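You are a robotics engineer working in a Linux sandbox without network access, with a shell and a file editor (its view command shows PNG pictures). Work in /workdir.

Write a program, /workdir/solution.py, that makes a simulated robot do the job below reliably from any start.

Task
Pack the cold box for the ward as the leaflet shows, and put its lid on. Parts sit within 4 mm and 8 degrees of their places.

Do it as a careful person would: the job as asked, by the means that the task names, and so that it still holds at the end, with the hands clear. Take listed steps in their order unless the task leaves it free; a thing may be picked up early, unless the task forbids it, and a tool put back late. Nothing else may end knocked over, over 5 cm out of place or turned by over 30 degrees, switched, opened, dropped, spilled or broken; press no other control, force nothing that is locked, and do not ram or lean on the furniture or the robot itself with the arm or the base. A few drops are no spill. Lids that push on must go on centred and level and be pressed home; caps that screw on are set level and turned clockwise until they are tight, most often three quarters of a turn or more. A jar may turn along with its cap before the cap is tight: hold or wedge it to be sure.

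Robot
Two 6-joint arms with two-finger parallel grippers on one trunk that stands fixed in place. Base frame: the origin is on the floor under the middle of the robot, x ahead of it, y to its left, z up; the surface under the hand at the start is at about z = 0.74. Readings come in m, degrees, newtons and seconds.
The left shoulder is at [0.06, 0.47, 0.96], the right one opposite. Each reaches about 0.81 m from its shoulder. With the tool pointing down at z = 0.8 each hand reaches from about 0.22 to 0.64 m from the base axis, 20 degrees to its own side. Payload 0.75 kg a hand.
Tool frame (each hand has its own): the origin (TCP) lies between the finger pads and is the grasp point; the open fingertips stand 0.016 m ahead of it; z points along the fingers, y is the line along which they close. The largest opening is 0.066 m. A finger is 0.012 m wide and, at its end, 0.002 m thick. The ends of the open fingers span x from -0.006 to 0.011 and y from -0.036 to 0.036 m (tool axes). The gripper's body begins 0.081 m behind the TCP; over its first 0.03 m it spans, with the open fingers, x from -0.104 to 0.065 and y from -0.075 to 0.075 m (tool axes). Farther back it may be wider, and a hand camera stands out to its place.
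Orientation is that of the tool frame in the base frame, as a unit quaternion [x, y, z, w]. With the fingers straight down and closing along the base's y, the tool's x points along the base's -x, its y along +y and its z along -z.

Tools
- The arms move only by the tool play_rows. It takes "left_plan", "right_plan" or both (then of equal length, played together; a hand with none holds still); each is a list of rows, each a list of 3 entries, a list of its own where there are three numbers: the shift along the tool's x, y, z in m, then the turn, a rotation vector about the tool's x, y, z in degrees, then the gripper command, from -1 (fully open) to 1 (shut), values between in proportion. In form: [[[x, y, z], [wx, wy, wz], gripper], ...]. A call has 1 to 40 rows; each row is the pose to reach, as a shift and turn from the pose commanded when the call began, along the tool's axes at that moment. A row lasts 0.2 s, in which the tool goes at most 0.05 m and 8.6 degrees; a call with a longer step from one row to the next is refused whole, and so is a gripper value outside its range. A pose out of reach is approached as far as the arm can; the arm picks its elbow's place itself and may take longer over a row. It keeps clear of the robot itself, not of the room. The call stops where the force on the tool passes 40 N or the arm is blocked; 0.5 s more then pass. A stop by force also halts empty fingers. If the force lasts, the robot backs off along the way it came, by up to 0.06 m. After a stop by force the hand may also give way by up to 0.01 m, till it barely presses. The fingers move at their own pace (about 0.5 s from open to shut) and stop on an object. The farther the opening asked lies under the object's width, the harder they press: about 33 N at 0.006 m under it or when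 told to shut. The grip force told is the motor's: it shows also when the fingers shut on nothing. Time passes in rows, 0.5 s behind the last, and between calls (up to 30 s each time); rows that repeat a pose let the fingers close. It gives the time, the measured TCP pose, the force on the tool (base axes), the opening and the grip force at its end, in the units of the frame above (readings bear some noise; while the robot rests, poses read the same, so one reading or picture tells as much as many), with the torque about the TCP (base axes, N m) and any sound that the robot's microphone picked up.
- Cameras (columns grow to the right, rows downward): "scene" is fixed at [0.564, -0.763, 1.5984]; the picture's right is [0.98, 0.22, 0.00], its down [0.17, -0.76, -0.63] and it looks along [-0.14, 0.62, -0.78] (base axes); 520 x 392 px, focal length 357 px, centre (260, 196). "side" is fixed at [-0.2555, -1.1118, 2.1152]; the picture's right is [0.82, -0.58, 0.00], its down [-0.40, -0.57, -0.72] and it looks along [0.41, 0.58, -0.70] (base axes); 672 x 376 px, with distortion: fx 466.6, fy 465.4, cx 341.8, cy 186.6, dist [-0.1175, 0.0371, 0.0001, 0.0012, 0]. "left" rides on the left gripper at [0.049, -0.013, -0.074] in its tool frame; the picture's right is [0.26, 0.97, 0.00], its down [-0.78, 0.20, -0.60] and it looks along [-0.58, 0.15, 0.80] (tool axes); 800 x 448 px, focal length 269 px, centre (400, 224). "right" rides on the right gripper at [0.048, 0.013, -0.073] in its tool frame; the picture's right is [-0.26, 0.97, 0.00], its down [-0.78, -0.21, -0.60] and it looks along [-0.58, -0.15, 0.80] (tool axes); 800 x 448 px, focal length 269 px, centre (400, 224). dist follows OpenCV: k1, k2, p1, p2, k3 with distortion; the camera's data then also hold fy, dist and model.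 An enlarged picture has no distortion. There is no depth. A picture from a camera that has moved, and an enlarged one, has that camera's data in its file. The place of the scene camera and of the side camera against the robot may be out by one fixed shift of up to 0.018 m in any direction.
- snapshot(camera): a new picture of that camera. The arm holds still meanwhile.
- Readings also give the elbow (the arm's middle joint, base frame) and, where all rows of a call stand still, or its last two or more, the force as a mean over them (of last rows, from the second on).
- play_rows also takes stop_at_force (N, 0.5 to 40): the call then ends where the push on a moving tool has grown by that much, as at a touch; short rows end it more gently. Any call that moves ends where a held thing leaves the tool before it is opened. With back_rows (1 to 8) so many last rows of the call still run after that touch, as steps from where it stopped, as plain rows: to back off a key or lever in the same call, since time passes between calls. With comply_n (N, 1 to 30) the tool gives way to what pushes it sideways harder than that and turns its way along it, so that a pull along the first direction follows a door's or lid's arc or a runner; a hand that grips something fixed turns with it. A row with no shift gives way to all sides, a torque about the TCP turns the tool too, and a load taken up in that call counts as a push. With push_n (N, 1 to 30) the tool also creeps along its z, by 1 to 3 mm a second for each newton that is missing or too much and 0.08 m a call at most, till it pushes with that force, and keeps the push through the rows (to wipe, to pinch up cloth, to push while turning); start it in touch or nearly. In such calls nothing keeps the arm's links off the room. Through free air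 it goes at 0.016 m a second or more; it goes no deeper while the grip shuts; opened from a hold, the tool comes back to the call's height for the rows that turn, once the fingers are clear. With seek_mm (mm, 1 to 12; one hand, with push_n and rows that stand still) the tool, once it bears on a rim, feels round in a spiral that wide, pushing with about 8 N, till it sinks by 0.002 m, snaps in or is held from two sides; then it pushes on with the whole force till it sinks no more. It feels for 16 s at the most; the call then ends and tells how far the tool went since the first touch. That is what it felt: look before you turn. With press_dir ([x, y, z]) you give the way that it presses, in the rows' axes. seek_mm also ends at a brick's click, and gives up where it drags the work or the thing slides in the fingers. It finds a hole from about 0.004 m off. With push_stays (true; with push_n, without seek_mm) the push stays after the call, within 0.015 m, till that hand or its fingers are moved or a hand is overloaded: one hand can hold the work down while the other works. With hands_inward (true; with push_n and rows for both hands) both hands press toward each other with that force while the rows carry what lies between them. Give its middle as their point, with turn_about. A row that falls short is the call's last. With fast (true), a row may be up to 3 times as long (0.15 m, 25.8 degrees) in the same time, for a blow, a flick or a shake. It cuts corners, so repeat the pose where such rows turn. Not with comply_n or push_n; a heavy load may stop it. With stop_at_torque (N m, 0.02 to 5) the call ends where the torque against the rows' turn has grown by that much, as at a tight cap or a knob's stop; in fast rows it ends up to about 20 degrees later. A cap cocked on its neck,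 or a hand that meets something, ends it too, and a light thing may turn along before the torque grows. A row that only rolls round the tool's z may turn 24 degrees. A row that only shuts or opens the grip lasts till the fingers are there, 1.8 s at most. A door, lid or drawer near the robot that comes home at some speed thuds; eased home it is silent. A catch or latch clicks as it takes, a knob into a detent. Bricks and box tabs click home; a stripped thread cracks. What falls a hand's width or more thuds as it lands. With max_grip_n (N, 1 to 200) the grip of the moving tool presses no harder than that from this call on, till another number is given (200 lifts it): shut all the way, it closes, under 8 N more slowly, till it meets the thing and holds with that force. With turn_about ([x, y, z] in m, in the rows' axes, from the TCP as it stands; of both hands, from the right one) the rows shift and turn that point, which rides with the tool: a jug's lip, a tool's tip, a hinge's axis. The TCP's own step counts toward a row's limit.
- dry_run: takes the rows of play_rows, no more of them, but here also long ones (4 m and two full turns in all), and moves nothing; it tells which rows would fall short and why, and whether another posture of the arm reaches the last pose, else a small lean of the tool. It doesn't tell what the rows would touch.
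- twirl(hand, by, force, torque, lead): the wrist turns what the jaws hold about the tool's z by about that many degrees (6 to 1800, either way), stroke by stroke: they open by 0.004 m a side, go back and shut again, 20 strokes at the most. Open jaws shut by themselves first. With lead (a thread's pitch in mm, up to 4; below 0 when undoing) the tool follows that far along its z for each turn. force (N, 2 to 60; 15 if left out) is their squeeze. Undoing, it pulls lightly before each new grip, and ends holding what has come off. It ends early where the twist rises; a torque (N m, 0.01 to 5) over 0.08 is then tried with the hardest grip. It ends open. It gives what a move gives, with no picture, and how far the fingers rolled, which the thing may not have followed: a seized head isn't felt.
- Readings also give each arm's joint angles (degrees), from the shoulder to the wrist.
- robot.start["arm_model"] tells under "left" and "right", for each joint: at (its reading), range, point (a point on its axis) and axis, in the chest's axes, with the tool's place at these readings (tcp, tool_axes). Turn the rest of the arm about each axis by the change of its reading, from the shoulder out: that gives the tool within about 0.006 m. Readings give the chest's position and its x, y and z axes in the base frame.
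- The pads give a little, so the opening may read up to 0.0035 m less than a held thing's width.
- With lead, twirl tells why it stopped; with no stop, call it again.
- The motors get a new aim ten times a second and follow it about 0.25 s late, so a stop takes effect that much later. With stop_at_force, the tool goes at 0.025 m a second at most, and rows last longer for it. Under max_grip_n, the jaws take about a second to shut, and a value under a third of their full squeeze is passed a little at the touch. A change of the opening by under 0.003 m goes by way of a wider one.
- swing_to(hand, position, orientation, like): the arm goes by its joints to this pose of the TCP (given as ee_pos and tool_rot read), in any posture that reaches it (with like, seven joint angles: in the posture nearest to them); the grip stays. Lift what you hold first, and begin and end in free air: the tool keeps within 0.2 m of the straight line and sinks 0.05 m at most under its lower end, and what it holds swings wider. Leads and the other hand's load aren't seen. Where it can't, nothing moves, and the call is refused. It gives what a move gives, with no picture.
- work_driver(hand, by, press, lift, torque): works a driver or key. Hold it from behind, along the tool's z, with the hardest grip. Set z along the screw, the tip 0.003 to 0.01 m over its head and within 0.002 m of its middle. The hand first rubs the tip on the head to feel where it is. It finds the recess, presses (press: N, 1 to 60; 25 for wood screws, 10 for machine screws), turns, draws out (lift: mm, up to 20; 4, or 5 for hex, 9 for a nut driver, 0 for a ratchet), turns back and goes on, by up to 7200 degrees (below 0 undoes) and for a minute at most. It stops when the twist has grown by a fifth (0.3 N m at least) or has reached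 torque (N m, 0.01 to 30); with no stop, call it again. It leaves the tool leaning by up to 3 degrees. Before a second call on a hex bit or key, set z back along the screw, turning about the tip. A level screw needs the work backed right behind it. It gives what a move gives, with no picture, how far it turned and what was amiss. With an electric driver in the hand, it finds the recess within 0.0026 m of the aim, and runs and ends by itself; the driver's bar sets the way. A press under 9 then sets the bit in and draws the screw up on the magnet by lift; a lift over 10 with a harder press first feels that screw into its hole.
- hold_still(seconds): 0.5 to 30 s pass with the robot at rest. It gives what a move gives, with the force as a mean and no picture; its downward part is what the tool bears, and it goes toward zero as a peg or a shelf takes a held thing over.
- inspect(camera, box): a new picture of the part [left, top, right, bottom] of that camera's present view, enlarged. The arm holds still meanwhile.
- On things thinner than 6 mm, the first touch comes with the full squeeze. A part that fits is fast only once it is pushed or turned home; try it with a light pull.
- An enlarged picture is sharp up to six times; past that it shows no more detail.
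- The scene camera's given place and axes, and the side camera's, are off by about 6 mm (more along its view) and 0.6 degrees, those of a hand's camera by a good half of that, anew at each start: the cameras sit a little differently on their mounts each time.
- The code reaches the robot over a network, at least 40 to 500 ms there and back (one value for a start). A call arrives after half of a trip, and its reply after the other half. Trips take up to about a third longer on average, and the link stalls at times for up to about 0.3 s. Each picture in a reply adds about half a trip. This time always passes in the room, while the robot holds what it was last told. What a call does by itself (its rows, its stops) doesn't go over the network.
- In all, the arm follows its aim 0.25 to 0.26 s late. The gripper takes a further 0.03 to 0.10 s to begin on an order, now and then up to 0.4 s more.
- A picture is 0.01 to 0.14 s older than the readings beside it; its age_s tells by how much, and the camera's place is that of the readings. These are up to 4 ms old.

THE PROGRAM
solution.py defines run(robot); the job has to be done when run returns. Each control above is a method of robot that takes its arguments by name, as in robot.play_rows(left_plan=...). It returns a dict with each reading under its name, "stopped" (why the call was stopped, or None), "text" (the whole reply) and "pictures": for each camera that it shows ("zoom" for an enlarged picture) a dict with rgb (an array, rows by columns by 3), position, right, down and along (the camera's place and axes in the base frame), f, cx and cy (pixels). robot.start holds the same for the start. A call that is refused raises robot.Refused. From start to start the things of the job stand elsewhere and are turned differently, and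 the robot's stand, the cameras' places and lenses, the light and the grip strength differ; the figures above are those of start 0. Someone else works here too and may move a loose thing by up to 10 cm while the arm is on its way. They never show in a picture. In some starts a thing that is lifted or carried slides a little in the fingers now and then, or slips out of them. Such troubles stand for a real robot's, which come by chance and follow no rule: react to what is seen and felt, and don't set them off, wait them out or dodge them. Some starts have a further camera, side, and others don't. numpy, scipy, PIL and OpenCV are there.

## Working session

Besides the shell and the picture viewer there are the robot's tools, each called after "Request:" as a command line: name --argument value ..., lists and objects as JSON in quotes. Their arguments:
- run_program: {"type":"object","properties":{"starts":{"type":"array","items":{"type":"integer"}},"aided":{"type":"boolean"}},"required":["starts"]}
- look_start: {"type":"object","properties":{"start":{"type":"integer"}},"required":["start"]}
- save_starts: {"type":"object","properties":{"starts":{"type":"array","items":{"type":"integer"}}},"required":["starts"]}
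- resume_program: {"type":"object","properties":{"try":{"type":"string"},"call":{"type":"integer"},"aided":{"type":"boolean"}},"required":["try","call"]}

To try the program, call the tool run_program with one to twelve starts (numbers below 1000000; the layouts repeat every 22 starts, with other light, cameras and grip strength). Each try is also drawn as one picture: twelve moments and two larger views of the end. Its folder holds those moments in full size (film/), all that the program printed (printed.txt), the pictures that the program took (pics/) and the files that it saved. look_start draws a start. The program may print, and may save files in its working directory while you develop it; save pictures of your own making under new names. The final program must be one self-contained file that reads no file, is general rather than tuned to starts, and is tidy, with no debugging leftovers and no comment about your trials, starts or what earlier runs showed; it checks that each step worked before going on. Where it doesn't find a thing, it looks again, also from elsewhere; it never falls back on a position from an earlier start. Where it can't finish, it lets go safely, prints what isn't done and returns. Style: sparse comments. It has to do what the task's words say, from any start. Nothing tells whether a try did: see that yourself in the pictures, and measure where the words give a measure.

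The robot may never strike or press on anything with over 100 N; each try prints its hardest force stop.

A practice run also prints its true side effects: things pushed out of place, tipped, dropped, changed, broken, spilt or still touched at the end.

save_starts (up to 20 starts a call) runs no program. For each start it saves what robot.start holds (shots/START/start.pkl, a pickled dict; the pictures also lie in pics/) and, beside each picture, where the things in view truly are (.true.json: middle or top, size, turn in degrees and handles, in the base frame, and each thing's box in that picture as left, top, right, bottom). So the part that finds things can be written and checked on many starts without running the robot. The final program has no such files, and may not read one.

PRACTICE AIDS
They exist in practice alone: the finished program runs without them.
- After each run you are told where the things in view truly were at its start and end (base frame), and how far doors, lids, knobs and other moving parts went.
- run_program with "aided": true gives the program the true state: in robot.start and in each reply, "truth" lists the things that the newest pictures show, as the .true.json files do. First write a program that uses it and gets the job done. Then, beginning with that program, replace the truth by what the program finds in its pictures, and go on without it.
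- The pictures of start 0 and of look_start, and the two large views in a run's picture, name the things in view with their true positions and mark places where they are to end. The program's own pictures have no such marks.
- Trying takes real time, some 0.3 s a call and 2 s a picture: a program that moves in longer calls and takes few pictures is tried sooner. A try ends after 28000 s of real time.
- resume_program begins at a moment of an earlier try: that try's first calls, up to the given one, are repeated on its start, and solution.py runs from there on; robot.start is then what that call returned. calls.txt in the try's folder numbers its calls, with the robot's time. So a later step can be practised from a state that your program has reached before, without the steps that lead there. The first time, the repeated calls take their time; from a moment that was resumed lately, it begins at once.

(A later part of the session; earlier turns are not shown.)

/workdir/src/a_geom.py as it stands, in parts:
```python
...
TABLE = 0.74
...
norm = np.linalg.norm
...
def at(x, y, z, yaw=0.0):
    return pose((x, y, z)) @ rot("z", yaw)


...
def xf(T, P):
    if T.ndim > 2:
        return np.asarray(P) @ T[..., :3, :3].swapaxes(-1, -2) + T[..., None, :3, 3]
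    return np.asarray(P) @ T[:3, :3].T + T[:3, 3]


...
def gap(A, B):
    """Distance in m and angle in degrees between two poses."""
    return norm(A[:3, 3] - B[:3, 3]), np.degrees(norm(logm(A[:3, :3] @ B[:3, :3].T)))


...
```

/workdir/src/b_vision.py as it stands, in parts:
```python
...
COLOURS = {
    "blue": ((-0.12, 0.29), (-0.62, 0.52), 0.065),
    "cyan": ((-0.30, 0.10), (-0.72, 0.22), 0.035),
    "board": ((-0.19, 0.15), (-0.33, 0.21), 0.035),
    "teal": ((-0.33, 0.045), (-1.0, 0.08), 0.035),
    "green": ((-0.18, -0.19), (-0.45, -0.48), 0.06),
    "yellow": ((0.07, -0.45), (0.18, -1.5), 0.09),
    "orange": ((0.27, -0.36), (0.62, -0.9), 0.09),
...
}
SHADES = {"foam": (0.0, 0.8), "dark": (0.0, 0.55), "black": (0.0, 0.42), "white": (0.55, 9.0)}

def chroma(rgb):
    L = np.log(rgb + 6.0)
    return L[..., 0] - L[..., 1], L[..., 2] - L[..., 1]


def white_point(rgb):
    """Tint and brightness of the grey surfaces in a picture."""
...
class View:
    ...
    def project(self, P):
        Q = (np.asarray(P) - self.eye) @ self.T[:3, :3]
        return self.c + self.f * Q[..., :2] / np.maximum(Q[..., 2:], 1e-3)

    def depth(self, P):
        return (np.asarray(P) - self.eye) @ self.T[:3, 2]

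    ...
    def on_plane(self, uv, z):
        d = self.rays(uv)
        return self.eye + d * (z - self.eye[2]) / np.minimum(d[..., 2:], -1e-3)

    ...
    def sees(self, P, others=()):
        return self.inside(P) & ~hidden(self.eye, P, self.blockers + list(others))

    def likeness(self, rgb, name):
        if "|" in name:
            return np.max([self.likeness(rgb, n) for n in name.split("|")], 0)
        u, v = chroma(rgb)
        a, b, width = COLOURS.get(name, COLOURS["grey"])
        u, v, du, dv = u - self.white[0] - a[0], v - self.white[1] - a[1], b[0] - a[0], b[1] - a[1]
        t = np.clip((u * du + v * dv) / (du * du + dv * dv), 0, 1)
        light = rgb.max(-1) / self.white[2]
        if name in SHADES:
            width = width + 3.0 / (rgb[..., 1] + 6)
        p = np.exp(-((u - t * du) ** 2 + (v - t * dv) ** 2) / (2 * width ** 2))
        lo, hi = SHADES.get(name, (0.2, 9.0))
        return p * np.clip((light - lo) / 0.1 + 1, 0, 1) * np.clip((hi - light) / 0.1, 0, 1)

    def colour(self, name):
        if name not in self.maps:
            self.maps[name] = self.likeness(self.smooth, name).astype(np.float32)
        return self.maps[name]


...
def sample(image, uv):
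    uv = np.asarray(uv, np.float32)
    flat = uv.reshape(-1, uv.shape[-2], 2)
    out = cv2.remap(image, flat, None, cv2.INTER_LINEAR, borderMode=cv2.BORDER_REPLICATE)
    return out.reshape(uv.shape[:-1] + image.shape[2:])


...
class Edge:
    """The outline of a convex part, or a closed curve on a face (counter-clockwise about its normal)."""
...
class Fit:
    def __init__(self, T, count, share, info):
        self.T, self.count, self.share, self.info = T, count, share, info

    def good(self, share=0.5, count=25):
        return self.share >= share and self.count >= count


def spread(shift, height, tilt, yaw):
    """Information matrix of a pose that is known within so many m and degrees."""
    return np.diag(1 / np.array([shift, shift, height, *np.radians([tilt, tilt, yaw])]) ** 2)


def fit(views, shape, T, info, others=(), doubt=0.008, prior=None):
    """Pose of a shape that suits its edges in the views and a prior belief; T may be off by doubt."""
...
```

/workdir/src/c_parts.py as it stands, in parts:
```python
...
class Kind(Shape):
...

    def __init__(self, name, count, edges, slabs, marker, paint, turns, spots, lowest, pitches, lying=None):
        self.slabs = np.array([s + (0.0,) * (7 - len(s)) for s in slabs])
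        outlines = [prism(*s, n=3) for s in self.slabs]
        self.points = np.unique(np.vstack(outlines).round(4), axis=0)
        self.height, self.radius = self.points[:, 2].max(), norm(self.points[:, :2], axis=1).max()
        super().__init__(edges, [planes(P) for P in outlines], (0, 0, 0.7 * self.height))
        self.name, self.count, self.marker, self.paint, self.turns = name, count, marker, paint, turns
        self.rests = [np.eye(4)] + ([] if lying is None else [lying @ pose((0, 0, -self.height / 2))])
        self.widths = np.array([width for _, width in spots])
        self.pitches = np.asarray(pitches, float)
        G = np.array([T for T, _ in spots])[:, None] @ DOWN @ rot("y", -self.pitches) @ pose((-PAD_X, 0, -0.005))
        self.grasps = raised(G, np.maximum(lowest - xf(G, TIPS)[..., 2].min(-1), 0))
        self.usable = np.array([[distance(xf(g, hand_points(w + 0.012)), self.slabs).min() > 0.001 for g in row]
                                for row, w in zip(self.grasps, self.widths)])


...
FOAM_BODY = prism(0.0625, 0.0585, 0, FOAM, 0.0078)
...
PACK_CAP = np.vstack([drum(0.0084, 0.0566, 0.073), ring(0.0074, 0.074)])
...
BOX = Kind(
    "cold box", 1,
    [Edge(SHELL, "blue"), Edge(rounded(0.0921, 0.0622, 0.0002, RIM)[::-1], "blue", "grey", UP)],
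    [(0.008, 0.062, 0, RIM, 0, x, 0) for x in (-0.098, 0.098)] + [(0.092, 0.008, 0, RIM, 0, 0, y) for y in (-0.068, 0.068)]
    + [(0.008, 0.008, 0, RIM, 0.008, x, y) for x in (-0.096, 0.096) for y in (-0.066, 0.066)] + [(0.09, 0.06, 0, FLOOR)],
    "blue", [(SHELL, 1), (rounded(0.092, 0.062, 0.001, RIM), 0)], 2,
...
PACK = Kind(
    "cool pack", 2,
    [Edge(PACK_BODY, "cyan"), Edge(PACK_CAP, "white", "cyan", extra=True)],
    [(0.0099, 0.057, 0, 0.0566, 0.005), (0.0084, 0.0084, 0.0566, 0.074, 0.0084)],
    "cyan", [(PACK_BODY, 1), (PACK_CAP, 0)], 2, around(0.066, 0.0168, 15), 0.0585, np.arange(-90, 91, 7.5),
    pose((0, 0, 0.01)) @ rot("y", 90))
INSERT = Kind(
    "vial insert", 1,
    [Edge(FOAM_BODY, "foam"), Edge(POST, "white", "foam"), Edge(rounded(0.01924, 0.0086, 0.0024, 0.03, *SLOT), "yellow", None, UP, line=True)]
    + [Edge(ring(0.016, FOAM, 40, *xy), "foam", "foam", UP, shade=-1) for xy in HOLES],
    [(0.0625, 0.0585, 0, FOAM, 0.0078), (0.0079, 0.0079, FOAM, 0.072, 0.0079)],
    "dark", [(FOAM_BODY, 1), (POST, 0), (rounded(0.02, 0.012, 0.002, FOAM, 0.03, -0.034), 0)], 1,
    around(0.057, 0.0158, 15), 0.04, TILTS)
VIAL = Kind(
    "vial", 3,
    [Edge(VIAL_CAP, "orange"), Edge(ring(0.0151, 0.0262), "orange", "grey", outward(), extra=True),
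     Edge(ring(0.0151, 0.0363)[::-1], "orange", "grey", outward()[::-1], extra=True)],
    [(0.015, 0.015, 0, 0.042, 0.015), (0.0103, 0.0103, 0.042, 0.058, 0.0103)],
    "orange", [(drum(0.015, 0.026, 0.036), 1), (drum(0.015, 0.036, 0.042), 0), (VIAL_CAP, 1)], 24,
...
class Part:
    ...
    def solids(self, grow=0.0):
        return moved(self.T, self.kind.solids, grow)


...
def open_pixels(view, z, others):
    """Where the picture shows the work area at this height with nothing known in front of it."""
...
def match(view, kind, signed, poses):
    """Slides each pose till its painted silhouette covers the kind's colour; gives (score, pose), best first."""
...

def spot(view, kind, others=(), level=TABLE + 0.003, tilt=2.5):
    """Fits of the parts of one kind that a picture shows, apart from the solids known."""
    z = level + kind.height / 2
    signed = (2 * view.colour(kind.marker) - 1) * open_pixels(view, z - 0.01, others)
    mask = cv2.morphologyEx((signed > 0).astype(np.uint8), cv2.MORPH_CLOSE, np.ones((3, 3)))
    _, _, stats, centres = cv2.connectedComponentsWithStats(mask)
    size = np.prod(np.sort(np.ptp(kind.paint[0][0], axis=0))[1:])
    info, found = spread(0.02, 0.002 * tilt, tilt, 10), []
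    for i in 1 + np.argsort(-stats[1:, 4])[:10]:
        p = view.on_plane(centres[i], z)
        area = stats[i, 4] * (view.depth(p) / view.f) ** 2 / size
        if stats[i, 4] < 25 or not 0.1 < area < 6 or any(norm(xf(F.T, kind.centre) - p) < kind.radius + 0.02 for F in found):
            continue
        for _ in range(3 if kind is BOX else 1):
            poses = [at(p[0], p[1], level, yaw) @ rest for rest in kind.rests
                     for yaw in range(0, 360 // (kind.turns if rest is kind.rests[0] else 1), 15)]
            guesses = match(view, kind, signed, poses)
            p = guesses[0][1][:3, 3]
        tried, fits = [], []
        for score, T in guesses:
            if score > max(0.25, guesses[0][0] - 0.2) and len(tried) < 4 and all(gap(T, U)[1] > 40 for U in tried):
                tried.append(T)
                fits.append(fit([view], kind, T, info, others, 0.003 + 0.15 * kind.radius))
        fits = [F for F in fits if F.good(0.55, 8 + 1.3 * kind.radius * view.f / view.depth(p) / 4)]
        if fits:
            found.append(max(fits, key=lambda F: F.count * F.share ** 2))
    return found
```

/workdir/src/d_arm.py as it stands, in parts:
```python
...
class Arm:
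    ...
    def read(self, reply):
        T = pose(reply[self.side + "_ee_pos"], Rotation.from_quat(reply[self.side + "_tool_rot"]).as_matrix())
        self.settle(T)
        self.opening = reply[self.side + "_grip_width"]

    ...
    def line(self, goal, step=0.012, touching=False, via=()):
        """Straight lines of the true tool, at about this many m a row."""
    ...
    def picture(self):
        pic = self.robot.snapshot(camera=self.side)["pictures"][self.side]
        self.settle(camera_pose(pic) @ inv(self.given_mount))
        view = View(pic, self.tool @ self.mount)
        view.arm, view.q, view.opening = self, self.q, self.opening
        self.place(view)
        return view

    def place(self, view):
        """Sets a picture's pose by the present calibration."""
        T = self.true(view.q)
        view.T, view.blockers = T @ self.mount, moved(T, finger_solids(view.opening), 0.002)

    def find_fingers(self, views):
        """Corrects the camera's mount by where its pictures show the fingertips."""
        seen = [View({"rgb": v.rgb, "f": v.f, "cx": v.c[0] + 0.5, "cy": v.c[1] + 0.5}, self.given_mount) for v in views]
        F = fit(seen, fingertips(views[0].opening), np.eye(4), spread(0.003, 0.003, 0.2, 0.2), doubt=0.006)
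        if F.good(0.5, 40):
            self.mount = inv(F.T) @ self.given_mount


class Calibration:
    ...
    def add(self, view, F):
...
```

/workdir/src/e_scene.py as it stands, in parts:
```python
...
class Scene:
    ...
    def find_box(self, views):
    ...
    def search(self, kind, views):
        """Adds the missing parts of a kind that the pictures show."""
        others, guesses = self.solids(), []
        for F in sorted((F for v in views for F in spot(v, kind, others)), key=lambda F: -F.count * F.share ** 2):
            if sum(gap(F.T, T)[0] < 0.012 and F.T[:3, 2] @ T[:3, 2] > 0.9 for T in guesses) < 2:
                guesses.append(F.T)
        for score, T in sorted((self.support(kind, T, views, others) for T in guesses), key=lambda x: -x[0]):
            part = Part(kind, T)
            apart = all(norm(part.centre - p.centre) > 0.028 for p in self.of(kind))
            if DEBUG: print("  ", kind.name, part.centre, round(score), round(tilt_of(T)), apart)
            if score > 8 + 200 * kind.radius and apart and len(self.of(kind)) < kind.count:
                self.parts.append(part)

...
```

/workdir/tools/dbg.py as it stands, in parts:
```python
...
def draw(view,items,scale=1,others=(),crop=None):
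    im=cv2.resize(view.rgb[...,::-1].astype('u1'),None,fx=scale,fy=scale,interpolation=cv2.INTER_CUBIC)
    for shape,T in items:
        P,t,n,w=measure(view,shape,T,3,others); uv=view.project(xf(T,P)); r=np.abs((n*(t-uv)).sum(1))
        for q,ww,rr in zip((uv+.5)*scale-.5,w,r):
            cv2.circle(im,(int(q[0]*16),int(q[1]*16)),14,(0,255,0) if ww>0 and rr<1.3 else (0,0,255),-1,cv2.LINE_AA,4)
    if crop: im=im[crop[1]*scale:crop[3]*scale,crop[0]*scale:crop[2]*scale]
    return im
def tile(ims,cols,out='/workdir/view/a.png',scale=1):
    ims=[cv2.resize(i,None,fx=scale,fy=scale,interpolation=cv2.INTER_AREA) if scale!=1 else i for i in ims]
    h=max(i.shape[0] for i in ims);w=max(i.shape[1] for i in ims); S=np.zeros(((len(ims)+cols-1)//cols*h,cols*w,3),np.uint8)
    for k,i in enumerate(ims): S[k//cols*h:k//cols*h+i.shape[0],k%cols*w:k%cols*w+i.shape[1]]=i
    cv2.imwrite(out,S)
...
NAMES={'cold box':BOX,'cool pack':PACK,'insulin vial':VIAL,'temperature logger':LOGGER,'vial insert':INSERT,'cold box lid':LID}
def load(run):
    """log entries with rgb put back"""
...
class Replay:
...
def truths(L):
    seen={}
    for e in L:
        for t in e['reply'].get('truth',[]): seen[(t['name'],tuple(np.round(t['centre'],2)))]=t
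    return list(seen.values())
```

View /workdir/view/s16.png

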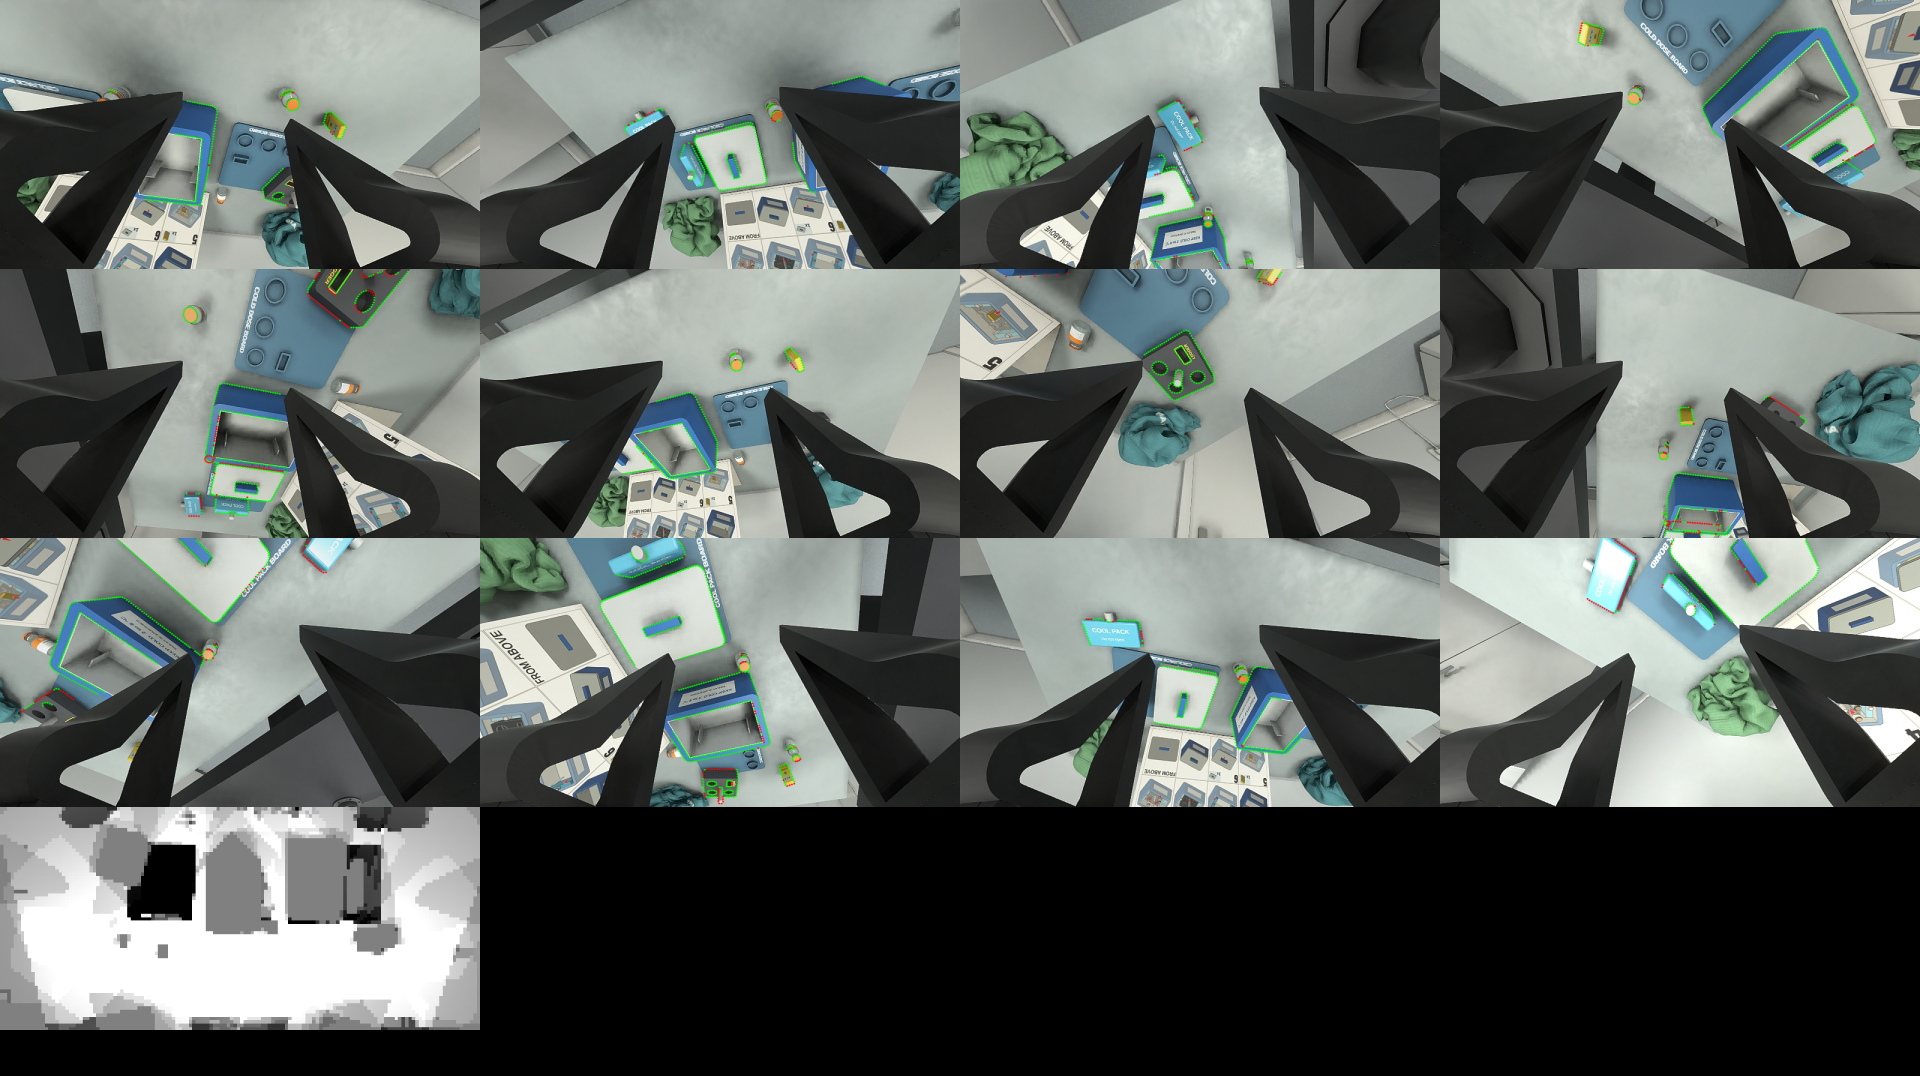

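```bash
cd /workdir && python3 tools/t12.py 3 4 5 7 11 17 20
```

```text
left mount [ 0.3256  0.815  -4.0743] [ 0.1614  0.0482 -0.0716]
right mount [-3.1188 -1.579   2.8502] [ 0.0467 -0.0082  0.0268]
start 3 sightings 8 label -0.99 1.9 s
   [ 1.8  0.3 -0.2 -3.7  1.4 -4.4 -0.  -0.2 -0.   0.2] [ 0.2  0.1 -2.4  1.8 -0.6 -1.8]
   [ 0.5 -0.4 -0.1 -0.3 -2.  -0.2  0.4 -0.1 -0.1  0.2] [-0.2  0.2 -0.3  0.6 -0.6 -0.1]
  cold box     [2. 3. 0.] yaw -89/-90 tilt 0/0
  lid          [5. 2. 0.] yaw 1/0 tilt 0/0
  vial insert  [-3.  4.  0.] yaw 175/174 tilt 0/0
  cool pack    [ 4. -0.  2.] yaw 145/144 tilt 1/0
  cool pack    [ 7.  2. -1.] yaw 67/-113 tilt 0/0
  vial         [ 1.  1. -3.] yaw 0/-155 tilt 0/0
  vial         [-1. -1.  3.] yaw -0/133 tilt 0/0
  vial         [-3. -1.  2.] yaw 173/83 tilt 90/90
  logger       [ 1. -1.  2.] yaw 129/132 tilt 1/0
  parts 9 7.7 s
left mount [-1.8272  0.5099 -1.5794] [ 0.135  -0.0131  0.1343]
right mount [-3.9382  4.577  -0.6332] [ 0.1531 -0.0616  0.3538]
start 4 sightings 9 label -3.07 1.8 s
   [-0.5 -0.2 -0.2 -0.  -0.3  5.8  0.4 -0.2 -0.1  0.1] [-0.2  1.2 -1.   1.9  3.   2.3]
   [-1.3  0.1 -0.3  1.9  4.1 -2.4  0.2 -0.2  0.1  0.2] [ 0.1 -0.  -2.6  1.5 -1.1 -1. ]
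  cold box     [-3. -4.  0.] yaw -177/-176 tilt 0/0
  lid          [-6. -3.  1.] yaw 170/171 tilt 0/0
  cool pack    [-5. -6. -1.] yaw 165/166 tilt 0/0
  cool pack    [-11.  -4.   3.] yaw 74/75 tilt 0/0
  vial         [-1. -3.  2.] yaw 0/-62 tilt 0/0
  vial         [ 0. -1.  2.] yaw 0/139 tilt 0/0
  vial         [ 4. -1.  1.] yaw 0/-125 tilt 1/0
  logger       [-4. -2.  1.] yaw 164/-16 tilt 1/0
  parts 8 6.9 s
left mount [-3.2108 -1.779   3.7946] [ 0.1836 -0.004  -0.0404]
right mount [-0.7618 -1.1769 -1.9653] [-0.0649  0.0015 -0.5077]
start 5 sightings 9 label -1.59 1.7 s
   [ 0.8  0.4 -0.2 -0.8  3.3  2.3  0.1 -0.2 -0.1  0. ] [ 0.3 -0.1 -1.9  0.9  2.3  0.9]
   [ 0.5 -0.4 -0.1  0.4 -0.1 -3.3  0.3 -0.1  0.1  0. ] [-0.3  0.9 -0.9  2.6  0.2 -1.3]
  cold box     [-5.  5.  0.] yaw -94/-95 tilt 0/0
  lid          [-1.  5.  1.] yaw 1/0 tilt 0/0
  vial insert  [-8.  7. -2.] yaw 32/32 tilt 4/4
  cool pack    [3. 5. 0.] yaw 3/3 tilt 1/0
  cool pack    [2. 5. 2.] yaw 132/-49 tilt 2/0
  vial         [-5.  3.  2.] yaw 0/126 tilt 0/0
  vial         [-9.  3.  2.] yaw 178/88 tilt 91/90
  vial         [-10.   4.   1.] yaw 0/-143 tilt 0/0
  logger       [-5.  4.  2.] yaw 151/154 tilt 0/0
  parts 9 6.5 s
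left mount [ 0.6553  0.8229 -2.265 ] [ 0.1643 -0.0235 -0.0841]
right mount [-4.5447 -0.7903 -1.4598] [ 0.0773 -0.046  -0.0952]
start 7 sightings 9 label -3.91 1.6 s
   [ 1.5 -0.2 -0.1 -4.9 -0.5  1.5 -0.1 -0.1  0.1  0. ] [ 2.3 -1.6 -0.3  0.3 -2.9  0.6]
   [-0.9 -0.4 -0.   1.3  0.3  1.8  0.3 -0.   0.1  0.1] [1.7 1.  0.5 3.4 0.  0.7]
  cold box     [ 1. -3.  0.] yaw 173/173 tilt 0/0
  lid          [ 0. -3.  0.] yaw 3/-177 tilt 0/0
  vial insert  [ 3. -3.  0.] yaw 92/92 tilt 4/5
  cool pack    [-1. -3. -1.] yaw 90/-90 tilt 1/0
  cool pack    [-2. -2.  3.] yaw 47/47 tilt 1/0
  vial         [ 2. -3.  2.] yaw -0/-148 tilt 0/0
  vial         [ 0. -3.  2.] yaw 1/-92 tilt 1/0
  logger       [ 2. -2.  2.] yaw 128/-51 tilt 1/0
  parts 8 5.8 s
left mount [-5.0035  5.3078  2.7988] [ 0.0633  0.0939 -0.0267]
right mount [ 2.5478  2.328  -8.022 ] [ 0.177  -0.0412  0.1996]
start 11 sightings 9 label 3.37 1.5 s
   [-0.6  0.3 -0.2  1.7  0.8 -3.8  0.5 -0.2 -0.   0.1] [ 1.3  0.2 -1.1 -0.1 -2.2 -1.5]
   [-0.   0.3 -0.2 -1.5  2.9  2.3  0.1 -0.2 -0.1 -0.1] [ 1.7  0.6 -0.9 -0.6  0.5  0.9]
  cold box     [-4. -1.  0.] yaw -3/-3 tilt 0/0
  lid          [-6. -3. -0.] yaw -0/0 tilt 0/0
  vial insert  [-3. -3. -0.] yaw -3/-2 tilt 0/0
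  cool pack    [-5. -4. -1.] yaw 96/-84 tilt 1/0
  cool pack    [-8. -4.  2.] yaw 101/102 tilt 0/0
  vial         [-5. -3.  2.] yaw -0/-39 tilt 0/0
  vial         [-1. -2. -4.] yaw 1/-52 tilt 1/0
  logger       [-2. -2.  0.] yaw 61/-119 tilt 1/0
  parts 8 6.7 s
left mount [-4.9767  3.608   1.3329] [0.0306 0.0084 0.0944]
right mount [ 4.5099  2.0014 -2.5195] [ 0.0853  0.0362 -0.0618]
start 17 sightings 10 label -3.78 1.6 s
   [ 0.  -0.  -0.2  0.4 -0.8 -1.3  0.2 -0.1 -0.   0.1] [ 1.4 -0.4 -0.1 -0.8 -0.7 -0.5]
   [-0.5  0.1 -0.2  1.4 -0.6 -0.2  0.1 -0.2 -0.2  0.2] [ 1.   1.2 -1.4  1.3  2.5 -0.1]
  cold box     [3. 1. 0.] yaw -168/-168 tilt 0/0
  lid          [2. 1. 1.] yaw -0/0 tilt 0/0
  vial insert  [3. 1. 0.] yaw -127/-127 tilt 3/3
  cool pack    [ 3. -0. -2.] yaw 90/-90 tilt 0/0
  cool pack    [ 5. -2. -1.] yaw 27/28 tilt 2/3
  vial         [ 5.  2. -4.] yaw -0/-59 tilt 1/0
  vial         [ 4.  2. -0.] yaw -1/19 tilt 0/0
  vial         [ 5.  3. -3.] yaw 0/-54 tilt 1/0
  logger       [ 5.  1. -4.] yaw 108/108 tilt 89/90
  parts 9 6.9 s
left mount [ 2.1929 -4.8086 -1.6219] [ 0.1426  0.0069 -0.3089]
right mount [ 2.4075  4.8054 -4.5264] [-0.0202 -0.021   0.0974]
start 20 sightings 7 label -2.43 1.5 s
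   [ 0.6 -0.1 -0.1 -3.9 -0.4 -1.8  0.  -0.1 -0.   0. ] [ 0.3  0.1  0.4 -0.   1.1 -0.7]
   [-0.6 -0.4 -0.2  0.6  2.5 -2.1  0.2 -0.1  0.2 -0.1] [ 3.8  0.2 -0.6  3.2 -2.7 -0.9]
  cold box     [-1. -7.  0.] yaw -166/-165 tilt 0/0
  lid          [-3. -7.  2.] yaw -1/0 tilt 0/0
  vial insert  [ 4. -7. -0.] yaw -27/-26 tilt 3/3
  cool pack    [-3. -6.  1.] yaw 103/103 tilt 0/0
  cool pack    [-6. -8.  3.] yaw 94/-86 tilt 0/0
  vial         [ 1. -9.  1.] yaw -2/-153 tilt 1/0
  vial         [ 0. -8.  2.] yaw 0/-137 tilt 0/0
  vial         [ 3. -6.  1.] yaw 0/155 tilt 1/0
  logger       [-1. -7.  1.] yaw 164/-15 tilt 1/0
  parts 9 7.2 s
```

```bash
cd /workdir && cat >> tools/dbg.py <<'E'
def surveyed(s):
    L=load(f'011_start{s}'); r=Replay(L); arms={h:Arm(r,h) for h in('left','right')}; views=[]
    for h in arms:
        r.next=L[0]; views.append(arms[h].picture())
    for e in L:
        if e['call']=='snapshot': r.next=e; views.append(arms[e['args']['camera']].picture())
    for a in arms.values(): a.find_fingers([v for v in views if v.arm is a])
    for v in views: v.arm.place(v)
    S=Scene(list(arms.values())); S.find_box(views)
    return L,views,S
def crop(v,c,half,im=None,size=200):
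    uv=v.project(c); r=half*v.f/v.depth(c); k=size/2/r
    M=np.array([[k,0,size/2-k*uv[0]],[0,k,size/2-k*uv[1]]])
    return cv2.warpAffine(v.rgb[...,::-1].astype('u1') if im is None else im,M,(size,size),flags=cv2.INTER_CUBIC)
E
cat > tools/t13.py <<'E'
exec(open('/workdir/tools/dbg.py').read())
ims=[]
for s,k,c in[(4,INSERT,None),(7,VIAL,'lying'),(16,VIAL,'lying'),(11,VIAL,(0.648,-0.089,.769)),(16,PACK,'lying')]:
    L,views,S=surveyed(s)
    tr=[t for t in truths(L) if NAMES.get(t['name']) is k and (c!='lying' or t['tilt']>45)]
    c=np.array(c if isinstance(c,tuple) else tr[0]['centre'])
    vs=sorted([v for v in views if v.sees(c[None],S.solids())[0]],key=lambda v:norm(v.eye-c))[:4]
    row=[]
    for v in vs:
        row+=[crop(v,c,k.radius+.03),crop(v,c,k.radius+.03,np.dstack([(v.colour(k.marker)*255).astype('u1')]*3))]
        print(s,k.name,v.white,[(F.count,round(F.share,2)) for F in spot(v,k,S.solids())], sample(v.smooth,v.project(c[None]+[0,0,-.0])))
    ims+=row+[row[0]*0]*(8-len(row))
tile(ims,8)
E
python3 tools/t13.py
```

```text
4 vial insert [  0.0124  -0.0282 166.    ] [] [[137.4167 130.6766 125.1318]]
4 vial insert [  0.0169  -0.0305 201.    ] [] [[144.6942 138.8815 132.4902]]
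4 vial insert [ -0.0141  -0.0135 187.    ] [] [[140.0366 139.5492 137.2804]]
7 vial [  0.0186  -0.0936 185.    ] [] [[253.7619 248.332  224.3759]]
7 vial [  0.0189  -0.0979 207.    ] [(21, 1.0)] [[246.189  224.8459 169.0535]]
7 vial [  0.0247  -0.0972 181.    ] [(14, 0.93)] [[245.2178 178.5225 112.5111]]
7 vial [  0.0191  -0.0968 189.    ] [] [[241.8742 171.1944 108.3777]]
16 vial [ -0.0366  -0.0445 178.    ] [] [[185.8388 184.5462 173.2656]]
16 vial [ -0.044   -0.0453 166.    ] [(19, 1.0)] [[224.056  226.3299 220.2478]]
16 vial [ -0.0445  -0.0447 177.    ] [(27, 1.0)] [[220.4924 223.8392 219.0372]]
16 vial [ -0.0516  -0.0316 179.    ] [] [[232.6498 236.8462 233.9866]]
11 vial [ -0.0177  -0.0428 168.    ] [(33, 1.0)] [[127.3484  95.4682  70.1453]]
11 vial [ -0.0114  -0.0673 170.    ] [(27, 1.0), (24, 1.0)] [[143.7763 148.3298 137.5561]]
11 vial [ -0.0157  -0.0462 163.    ] [(22, 1.0)] [[153.8195 159.0799 153.9775]]
11 vial [ -0.0127  -0.0697 173.    ] [(12, 0.92), (20, 1.0)] [[150.8356 154.1422 143.2398]]
16 cool pack [ -0.0313  -0.0364 216.    ] [(44, 0.94)] [[230.9694 254.7001 254.7236]]
16 cool pack [ -0.0524  -0.0329 182.    ] [(32, 0.84)] [[ 91.6139 165.9696 189.3697]]
16 cool pack [ -0.0513  -0.033  179.    ] [(37, 0.82)] [[124.8133 218.8443 240.0154]]
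16 cool pack [ -0.044   -0.0453 166.    ] [(26, 0.9), (18, 0.86)] [[104.7295 168.3159 186.3556]]
```

View /workdir/view/a.png

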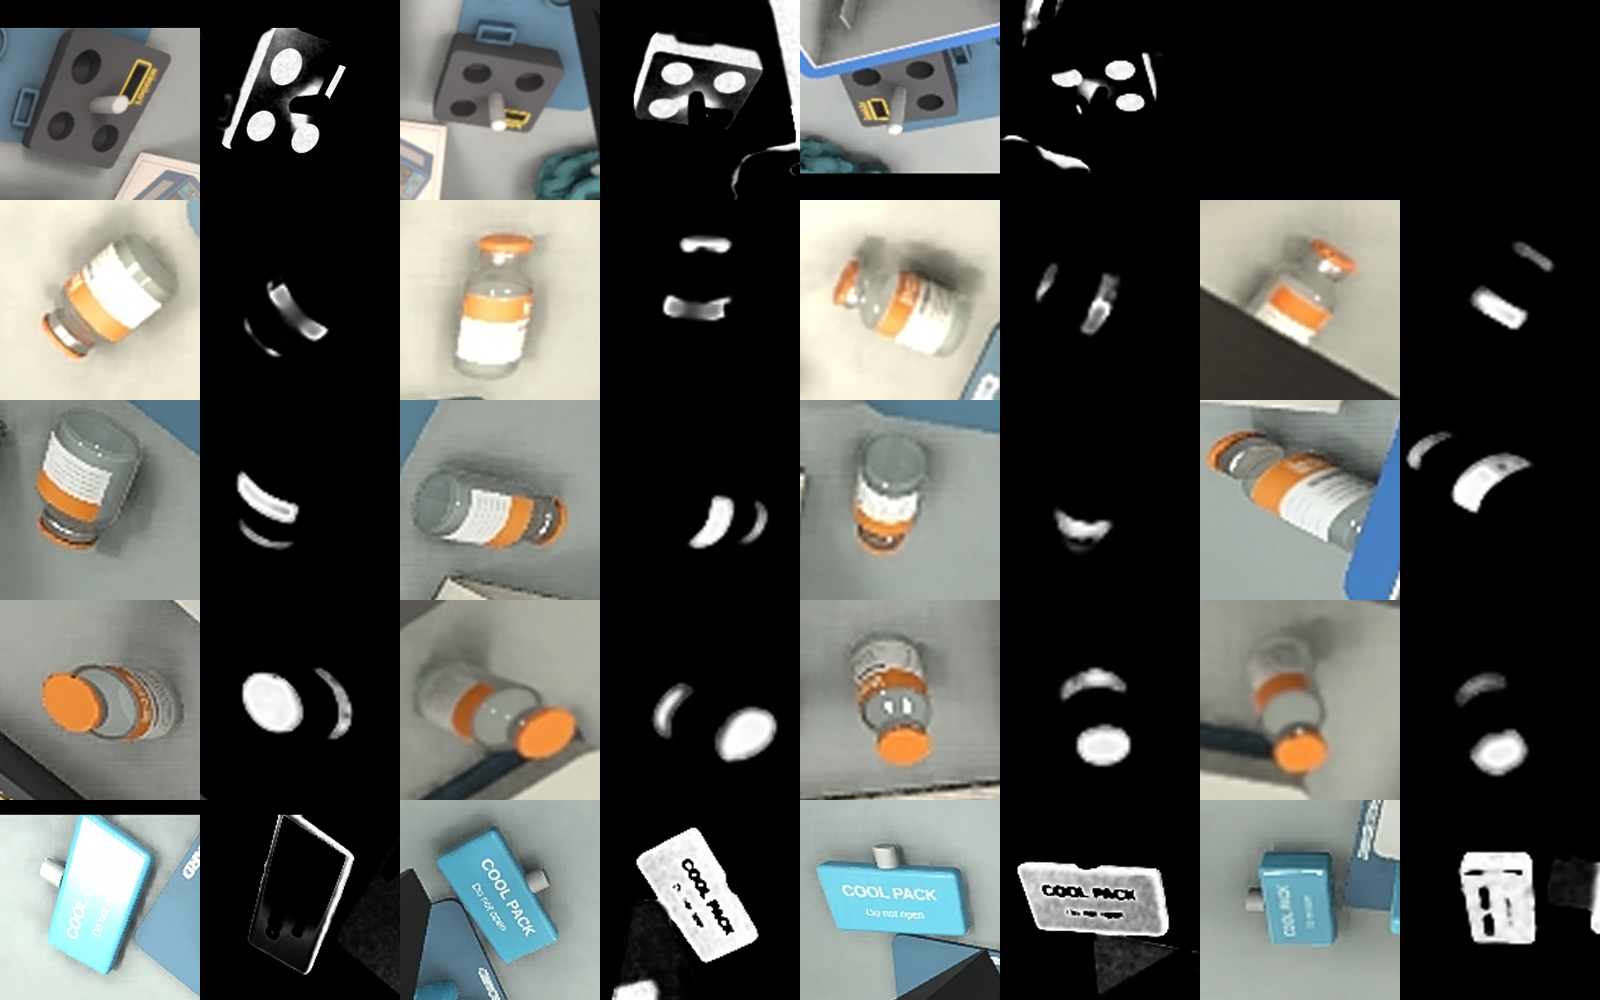

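```bash
cd /workdir && python3 tools/t12.py 11 7 -v | grep -E "^ +vial \[|start"
```

```text
start 11 sightings 9 label 3.37 1.6 s
   vial [ 0.6433 -0.0917  0.7706] 74 0 True
   vial [ 0.6436 -0.0922  0.77  ] 68 1 False
   vial [0.594  0.189  0.7711] 63 1 True
   vial [0.5942 0.1892 0.771 ] 62 1 False
   vial [0.5419 0.3986 0.7707] 10 0 True
start 7 sightings 9 label -3.91 1.6 s
   vial [0.4748 0.3559 0.7708] 23 0 True
   vial [0.4749 0.3552 0.7711] 22 0 False
   vial [ 0.3713 -0.0241  0.7712] 14 1 True
   vial [ 0.3712 -0.0243  0.7711] 12 0 False
```

```bash
cd /workdir && python3 - <<'E'
s=open('/workdir/src/b_vision.py').read()
s=s.replace('''    def likeness(self, rgb, name):
        if "|" in name:
            return np.max([self.likeness(rgb, n) for n in name.split("|")], 0)
        u, v = chroma(rgb)''','''    def likeness(self, rgb, name):
        """How much pixels look like one of the colours named, allowing for channels that are burnt out."""
        out = [self.nearness(rgb, n) for n in name.split("|")]
        out += [self.nearness(rgb * (1 + np.clip(rgb - 225, 0, 25) / 80), n) for n in name.split("|") if n in BRIGHT]
        return np.max(out, 0)

    def nearness(self, rgb, name):
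        u, v = chroma(rgb)''')
s=s.replace('''SHADES = {"foam": (0.0, 0.8), "dark": (0.0, 0.55), "black": (0.0, 0.42), "white": (0.55, 9.0)}''','''BRIGHT = ("cyan", "yellow", "orange")
SHADES = {"foam": (0.0, 0.8), "dark": (0.0, 0.58), "black": (0.0, 0.42), "white": (0.55, 9.0)}''')
s=s.replace('''    "teal": ((-0.33, 0.045), (-1.0, 0.08), 0.035),
    "green": ((-0.18, -0.19), (-0.45, -0.48), 0.06),
''','')
open('/workdir/src/b_vision.py','w').write(s)
s=open('/workdir/src/c_parts.py').read()
s=s.replace('''Edge(PACK_CAP, "white", "cyan", extra=True)],''','''Edge(PACK_CAP, "white", "cyan|board", extra=True)]
    + [Edge(PACK_CAP, "grey", "grey", shade=s, extra=True) for s in (1, -1)],''')
s=s.replace('''    "dark", [(FOAM_BODY''','''    "dark foam", [(FOAM_BODY''')
s=s.replace('''self.name, self.count, self.marker, self.paint, self.turns = name, count, marker, paint, turns''','''self.name, self.count, self.markers, self.paint, self.turns = name, count, markers.split(), paint, turns''').replace("slabs, marker, paint","slabs, markers, paint")
old=s[s.index('def spot('):]
new='''def blobs(view, kind, others, z):
    """Patches of a kind's colour that are about its size: where they are, and a map that is positive on them."""
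    free = open_pixels(view, z - 0.01, others)
    size = np.prod(np.sort(np.ptp(kind.paint[0][0], axis=0))[1:])
    for marker in kind.markers:
        signed = (2 * view.colour(marker) - 1) * free
        mask = cv2.morphologyEx((signed > 0).astype(np.uint8), cv2.MORPH_CLOSE, np.ones((3, 3)))
        _, _, stats, centres = cv2.connectedComponentsWithStats(mask)
        for i in 1 + np.argsort(-stats[1:, 4])[:10]:
            p = view.on_plane(centres[i], z)
            if stats[i, 4] >= 25 and 0.1 < stats[i, 4] * (view.depth(p) / view.f) ** 2 / size < 6:
                yield p, signed


def spot(view, kind, others=(), level=TABLE + 0.003, tilt=2.5):
    """Fits of the parts of one kind that a picture shows, apart from the solids known."""
    info, found = spread(0.02, 0.002 * tilt, tilt, 10), []
    for p, signed in blobs(view, kind, others, level + kind.height / 2):
        if any(norm(xf(F.T, kind.centre) - p) < kind.radius + 0.02 for F in found):
            continue
        for _ in range(3 if kind is BOX else 1):
            poses = [at(p[0], p[1], level, yaw) @ rest for rest in kind.rests
                     for yaw in range(0, 360 // (kind.turns if rest is kind.rests[0] else 1), 15)]
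            guesses = match(view, kind, signed, poses)
            p = guesses[0][1][:3, 3]
        tried, fits = [], []
        for score, T in guesses:
            if score > max(0.25, guesses[0][0] - 0.2) and len(tried) < 4 and all(gap(T, U)[1] > 40 for U in tried):
                tried.append(T)
                fits.append(fit([view], kind, T, info, others, 0.003 + 0.15 * kind.radius))
        fits = [F for F in fits if F.good(0.55, 8 + kind.radius * view.f / view.depth(p) / 3)]
        if fits:
            found.append(max(fits, key=lambda F: F.merit))
    return found
'''
s=s.replace(old,new)
open('/workdir/src/c_parts.py','w').write(s)
s=open('/workdir/src/b_vision.py').read()
s=s.replace('''        self.T, self.count, self.share, self.info = T, count, share, info
''','''        self.T, self.count, self.share, self.info = T, count, share, info
        self.merit = count * share ** 2
''')
open('/workdir/src/b_vision.py','w').write(s)
s=open('/workdir/src/e_scene.py').read()
s=s.replace("F.count * F.share ** 2","F.merit").replace("8 + 200 * kind.radius","4 + 200 * kind.radius")
open('/workdir/src/e_scene.py','w').write(s)
E
sed -i 's/k.marker)/k.markers[-1])/' tools/t13.py
python3 tools/t12.py 4 7 11 16 -v | grep -E "True|start|parts"
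cat > tools/t14.py <<'E'
exec(open('/workdir/tools/dbg.py').read())
ims=[]
for s,k,c in[(4,INSERT,None),(7,VIAL,'lying'),(16,VIAL,'lying'),(16,PACK,'lying')]:
    L,views,S=surveyed(s)
    tr=[t for t in truths(L) if NAMES.get(t['name']) is k and (c!='lying' or t['tilt']>45)]
    c=np.array(c if isinstance(c,tuple) else tr[0]['centre'])
    vs=sorted([v for v in views if v.sees(c[None],S.solids())[0]],key=lambda v:norm(v.eye-c))[:4]
    row=[]
    for v in vs:
        Fs=[F for F in spot(v,k,S.solids()) if norm(F.T[:3,3]-c)<.08]
        im=draw(v,[(k,F.T) for F in Fs],3); v2=View({'rgb':im[...,::-1],'f':v.f*3,'cx':(v.c[0]+.5)*3,'cy':(v.c[1]+.5)*3},v.T)
        row+=[crop(v2,c,k.radius+.03),crop(v,c,k.radius+.03,np.dstack([(v.colour(k.markers[-1])*255).astype('u1')]*3))]
        print(s,k.name,[(F.count,round(F.share,2)) for F in Fs],[p.round(2) for p,_ in blobs(v,k,S.solids(),.77) if norm(p-c)<.08])
    ims+=row+[row[0]*0]*(8-len(row))
tile(ims,8)
E
python3 tools/t14.py
```

```text
start 4 sightings 9 label -3.07 1.9 s
   lid [ 0.458  -0.1607  0.7701] 630 0 True
   vial insert [0.6526 0.2624 0.7816] 227 1 True
   cool pack [ 0.6252 -0.241   0.783 ] 132 1 True
   cool pack [ 0.5918 -0.4337  0.7795] 40 1 True
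   vial [0.4581 0.1808 0.7712] 53 0 True
   vial [0.4266 0.4324 0.7701] 48 1 True
   vial [0.3944 0.2666 0.7712] 48 0 True
   logger [ 0.4414 -0.0165  0.7712] 59 1 True
  parts 9 10.4 s
start 7 sightings 9 label -3.91 1.6 s
   lid [ 0.5191 -0.2731  0.7694] 477 0 True
   vial insert [0.6035 0.286  0.7828] 283 4 True
   cool pack [ 0.5044 -0.3784  0.7819] 56 0 True
   cool pack [ 0.593  -0.5655  0.7786] 54 0 True
   vial [ 0.372  -0.0225  0.7709] 46 0 True
   vial [0.4744 0.3554 0.771 ] 36 0 True
   vial [0.3687 0.2963 0.7569] 32 91 True
   logger [0.31   0.2128 0.7708] 60 0 True
  parts 9 8.5 s
start 11 sightings 9 label 3.37 1.6 s
   lid [ 0.5745 -0.2222  0.7686] 577 0 True
   vial insert [0.6471 0.0307 0.7756] 345 0 True
   cool pack [ 0.5707 -0.3442  0.7814] 78 0 True
   cool pack [ 0.4947 -0.4371  0.7778] 48 0 True
   vial [ 0.6433 -0.0917  0.7706] 74 0 True
   vial [0.594  0.189  0.7711] 63 1 True
   vial [0.5419 0.3986 0.7707] 10 0 True
   logger [0.3751 0.2513 0.77  ] 60 1 True
  parts 9 9.3 s
start 16 sightings 9 label 3.95 1.7 s
   lid [ 0.5737 -0.2241  0.7688] 550 0 True
   vial insert [0.6383 0.3402 0.7812] 126 4 True
   cool pack [ 0.5481 -0.3307  0.7813] 94 0 True
   cool pack [ 0.4063 -0.4024  0.7513] 51 90 True
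   cool pack [ 0.4318 -0.4018  0.7803] -4 0 True
   vial [0.3748 0.2205 0.7705] 64 0 True
   vial [ 0.4446 -0.1002  0.7712] 46 0 True
   logger [0.4079 0.3346 0.7708] 64 1 True
  parts 8 10.0 s
4 vial insert [(203, 0.88)] [array([0.61, 0.29, 0.77]), array([0.67, 0.25, 0.77]), array([0.64, 0.27, 0.77])]
4 vial insert [(107, 0.81)] [array([0.63, 0.26, 0.77]), array([0.63, 0.25, 0.77])]
4 vial insert [(73, 0.81)] [array([0.64, 0.27, 0.77])]
7 vial [] []
7 vial [] []
7 vial [(21, 0.95)] [array([0.37, 0.3 , 0.77])]
7 vial [] []
16 vial [] [array([0.73, 0.15, 0.77])]
16 vial [] [array([0.73, 0.15, 0.77])]
16 vial [] [array([0.73, 0.14, 0.77])]
16 vial [] [array([0.72, 0.13, 0.77])]
16 cool pack [(26, 0.67)] [array([ 0.43, -0.37,  0.77])]
16 cool pack [(42, 0.82)] [array([ 0.41, -0.41,  0.77])]
16 cool pack [(46, 0.79)] [array([ 0.41, -0.39,  0.77])]
16 cool pack [(21, 0.91)] [array([ 0.42, -0.36,  0.77])]
```

View /workdir/view/a.png

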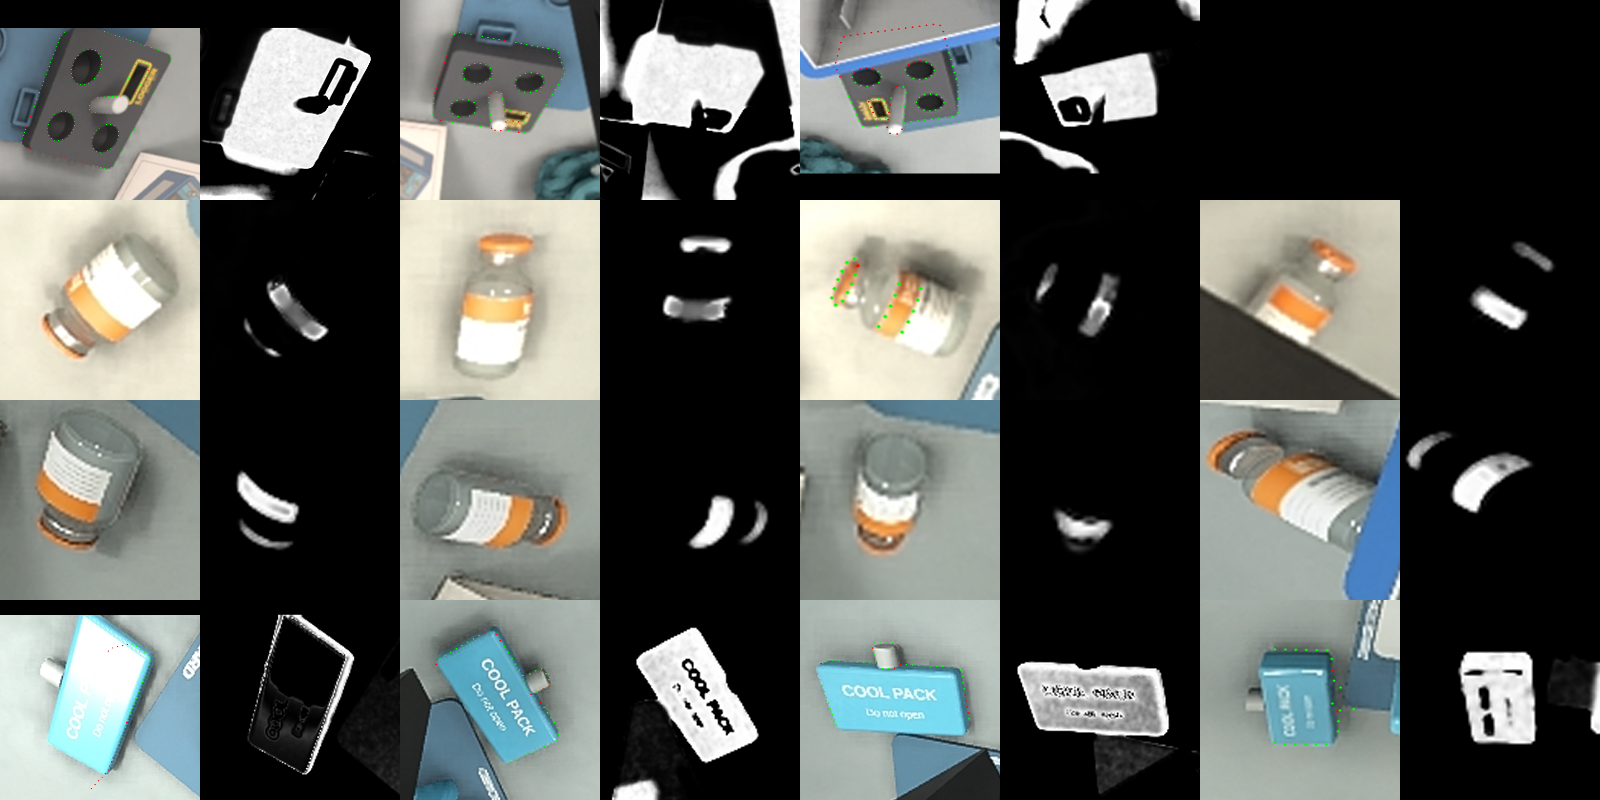

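```bash
cd /workdir && cat > tools/t15.py <<'E'
exec(open('/workdir/tools/dbg.py').read())
im=np.zeros((700,700,3),np.uint8); H=np.zeros((700,700,3))
for f in glob.glob('runs/011*/pics/0*_left.png')+glob.glob('shots/*/pics/*_left.png'):
    rgb=cv2.imread(f)[...,::-1].astype('f4'); w=white_point(rgb); rgb=cv2.GaussianBlur(rgb,(0,0),.7)
    u,v=chroma(rgb); u=u-w[0]; v=v-w[1]; g=cv2.morphologyEx(v,cv2.MORPH_GRADIENT,np.ones((3,3)))
    ok=(v<-.25)&(u>-.05)&(rgb.max(2)>50)&(g<.2); sat=rgb.max(2)>235
    for ch,m in((1,ok&~sat),(2,ok&sat)):
        np.add.at(H[...,ch],(np.clip(-v[m]*350,0,699).astype(int),np.clip((u[m]+.2)*350,0,699).astype(int)),1)
im=np.clip(np.log1p(cv2.GaussianBlur(H,(0,0),1.5)*5)*90,0,255).astype('u1')
for n in('orange','yellow'):
    a,b,_=COLOURS[n]; cv2.line(im,(int((a[0]+.2)*350),int(-a[1]*350)),(int((b[0]+.2)*350),int(-b[1]*350)),(255,255,255))
for t in np.arange(0,2,.2):
    cv2.putText(im,'%.1f'%(t-.2),(int(t*350),12),0,.4,(255,255,255)); cv2.putText(im,'%.1f'%-t,(0,int(t*350)),0,.4,(255,255,255))
cv2.imwrite('view/a.png',im)
E
python3 tools/t15.py
```

```text
(no output)
```

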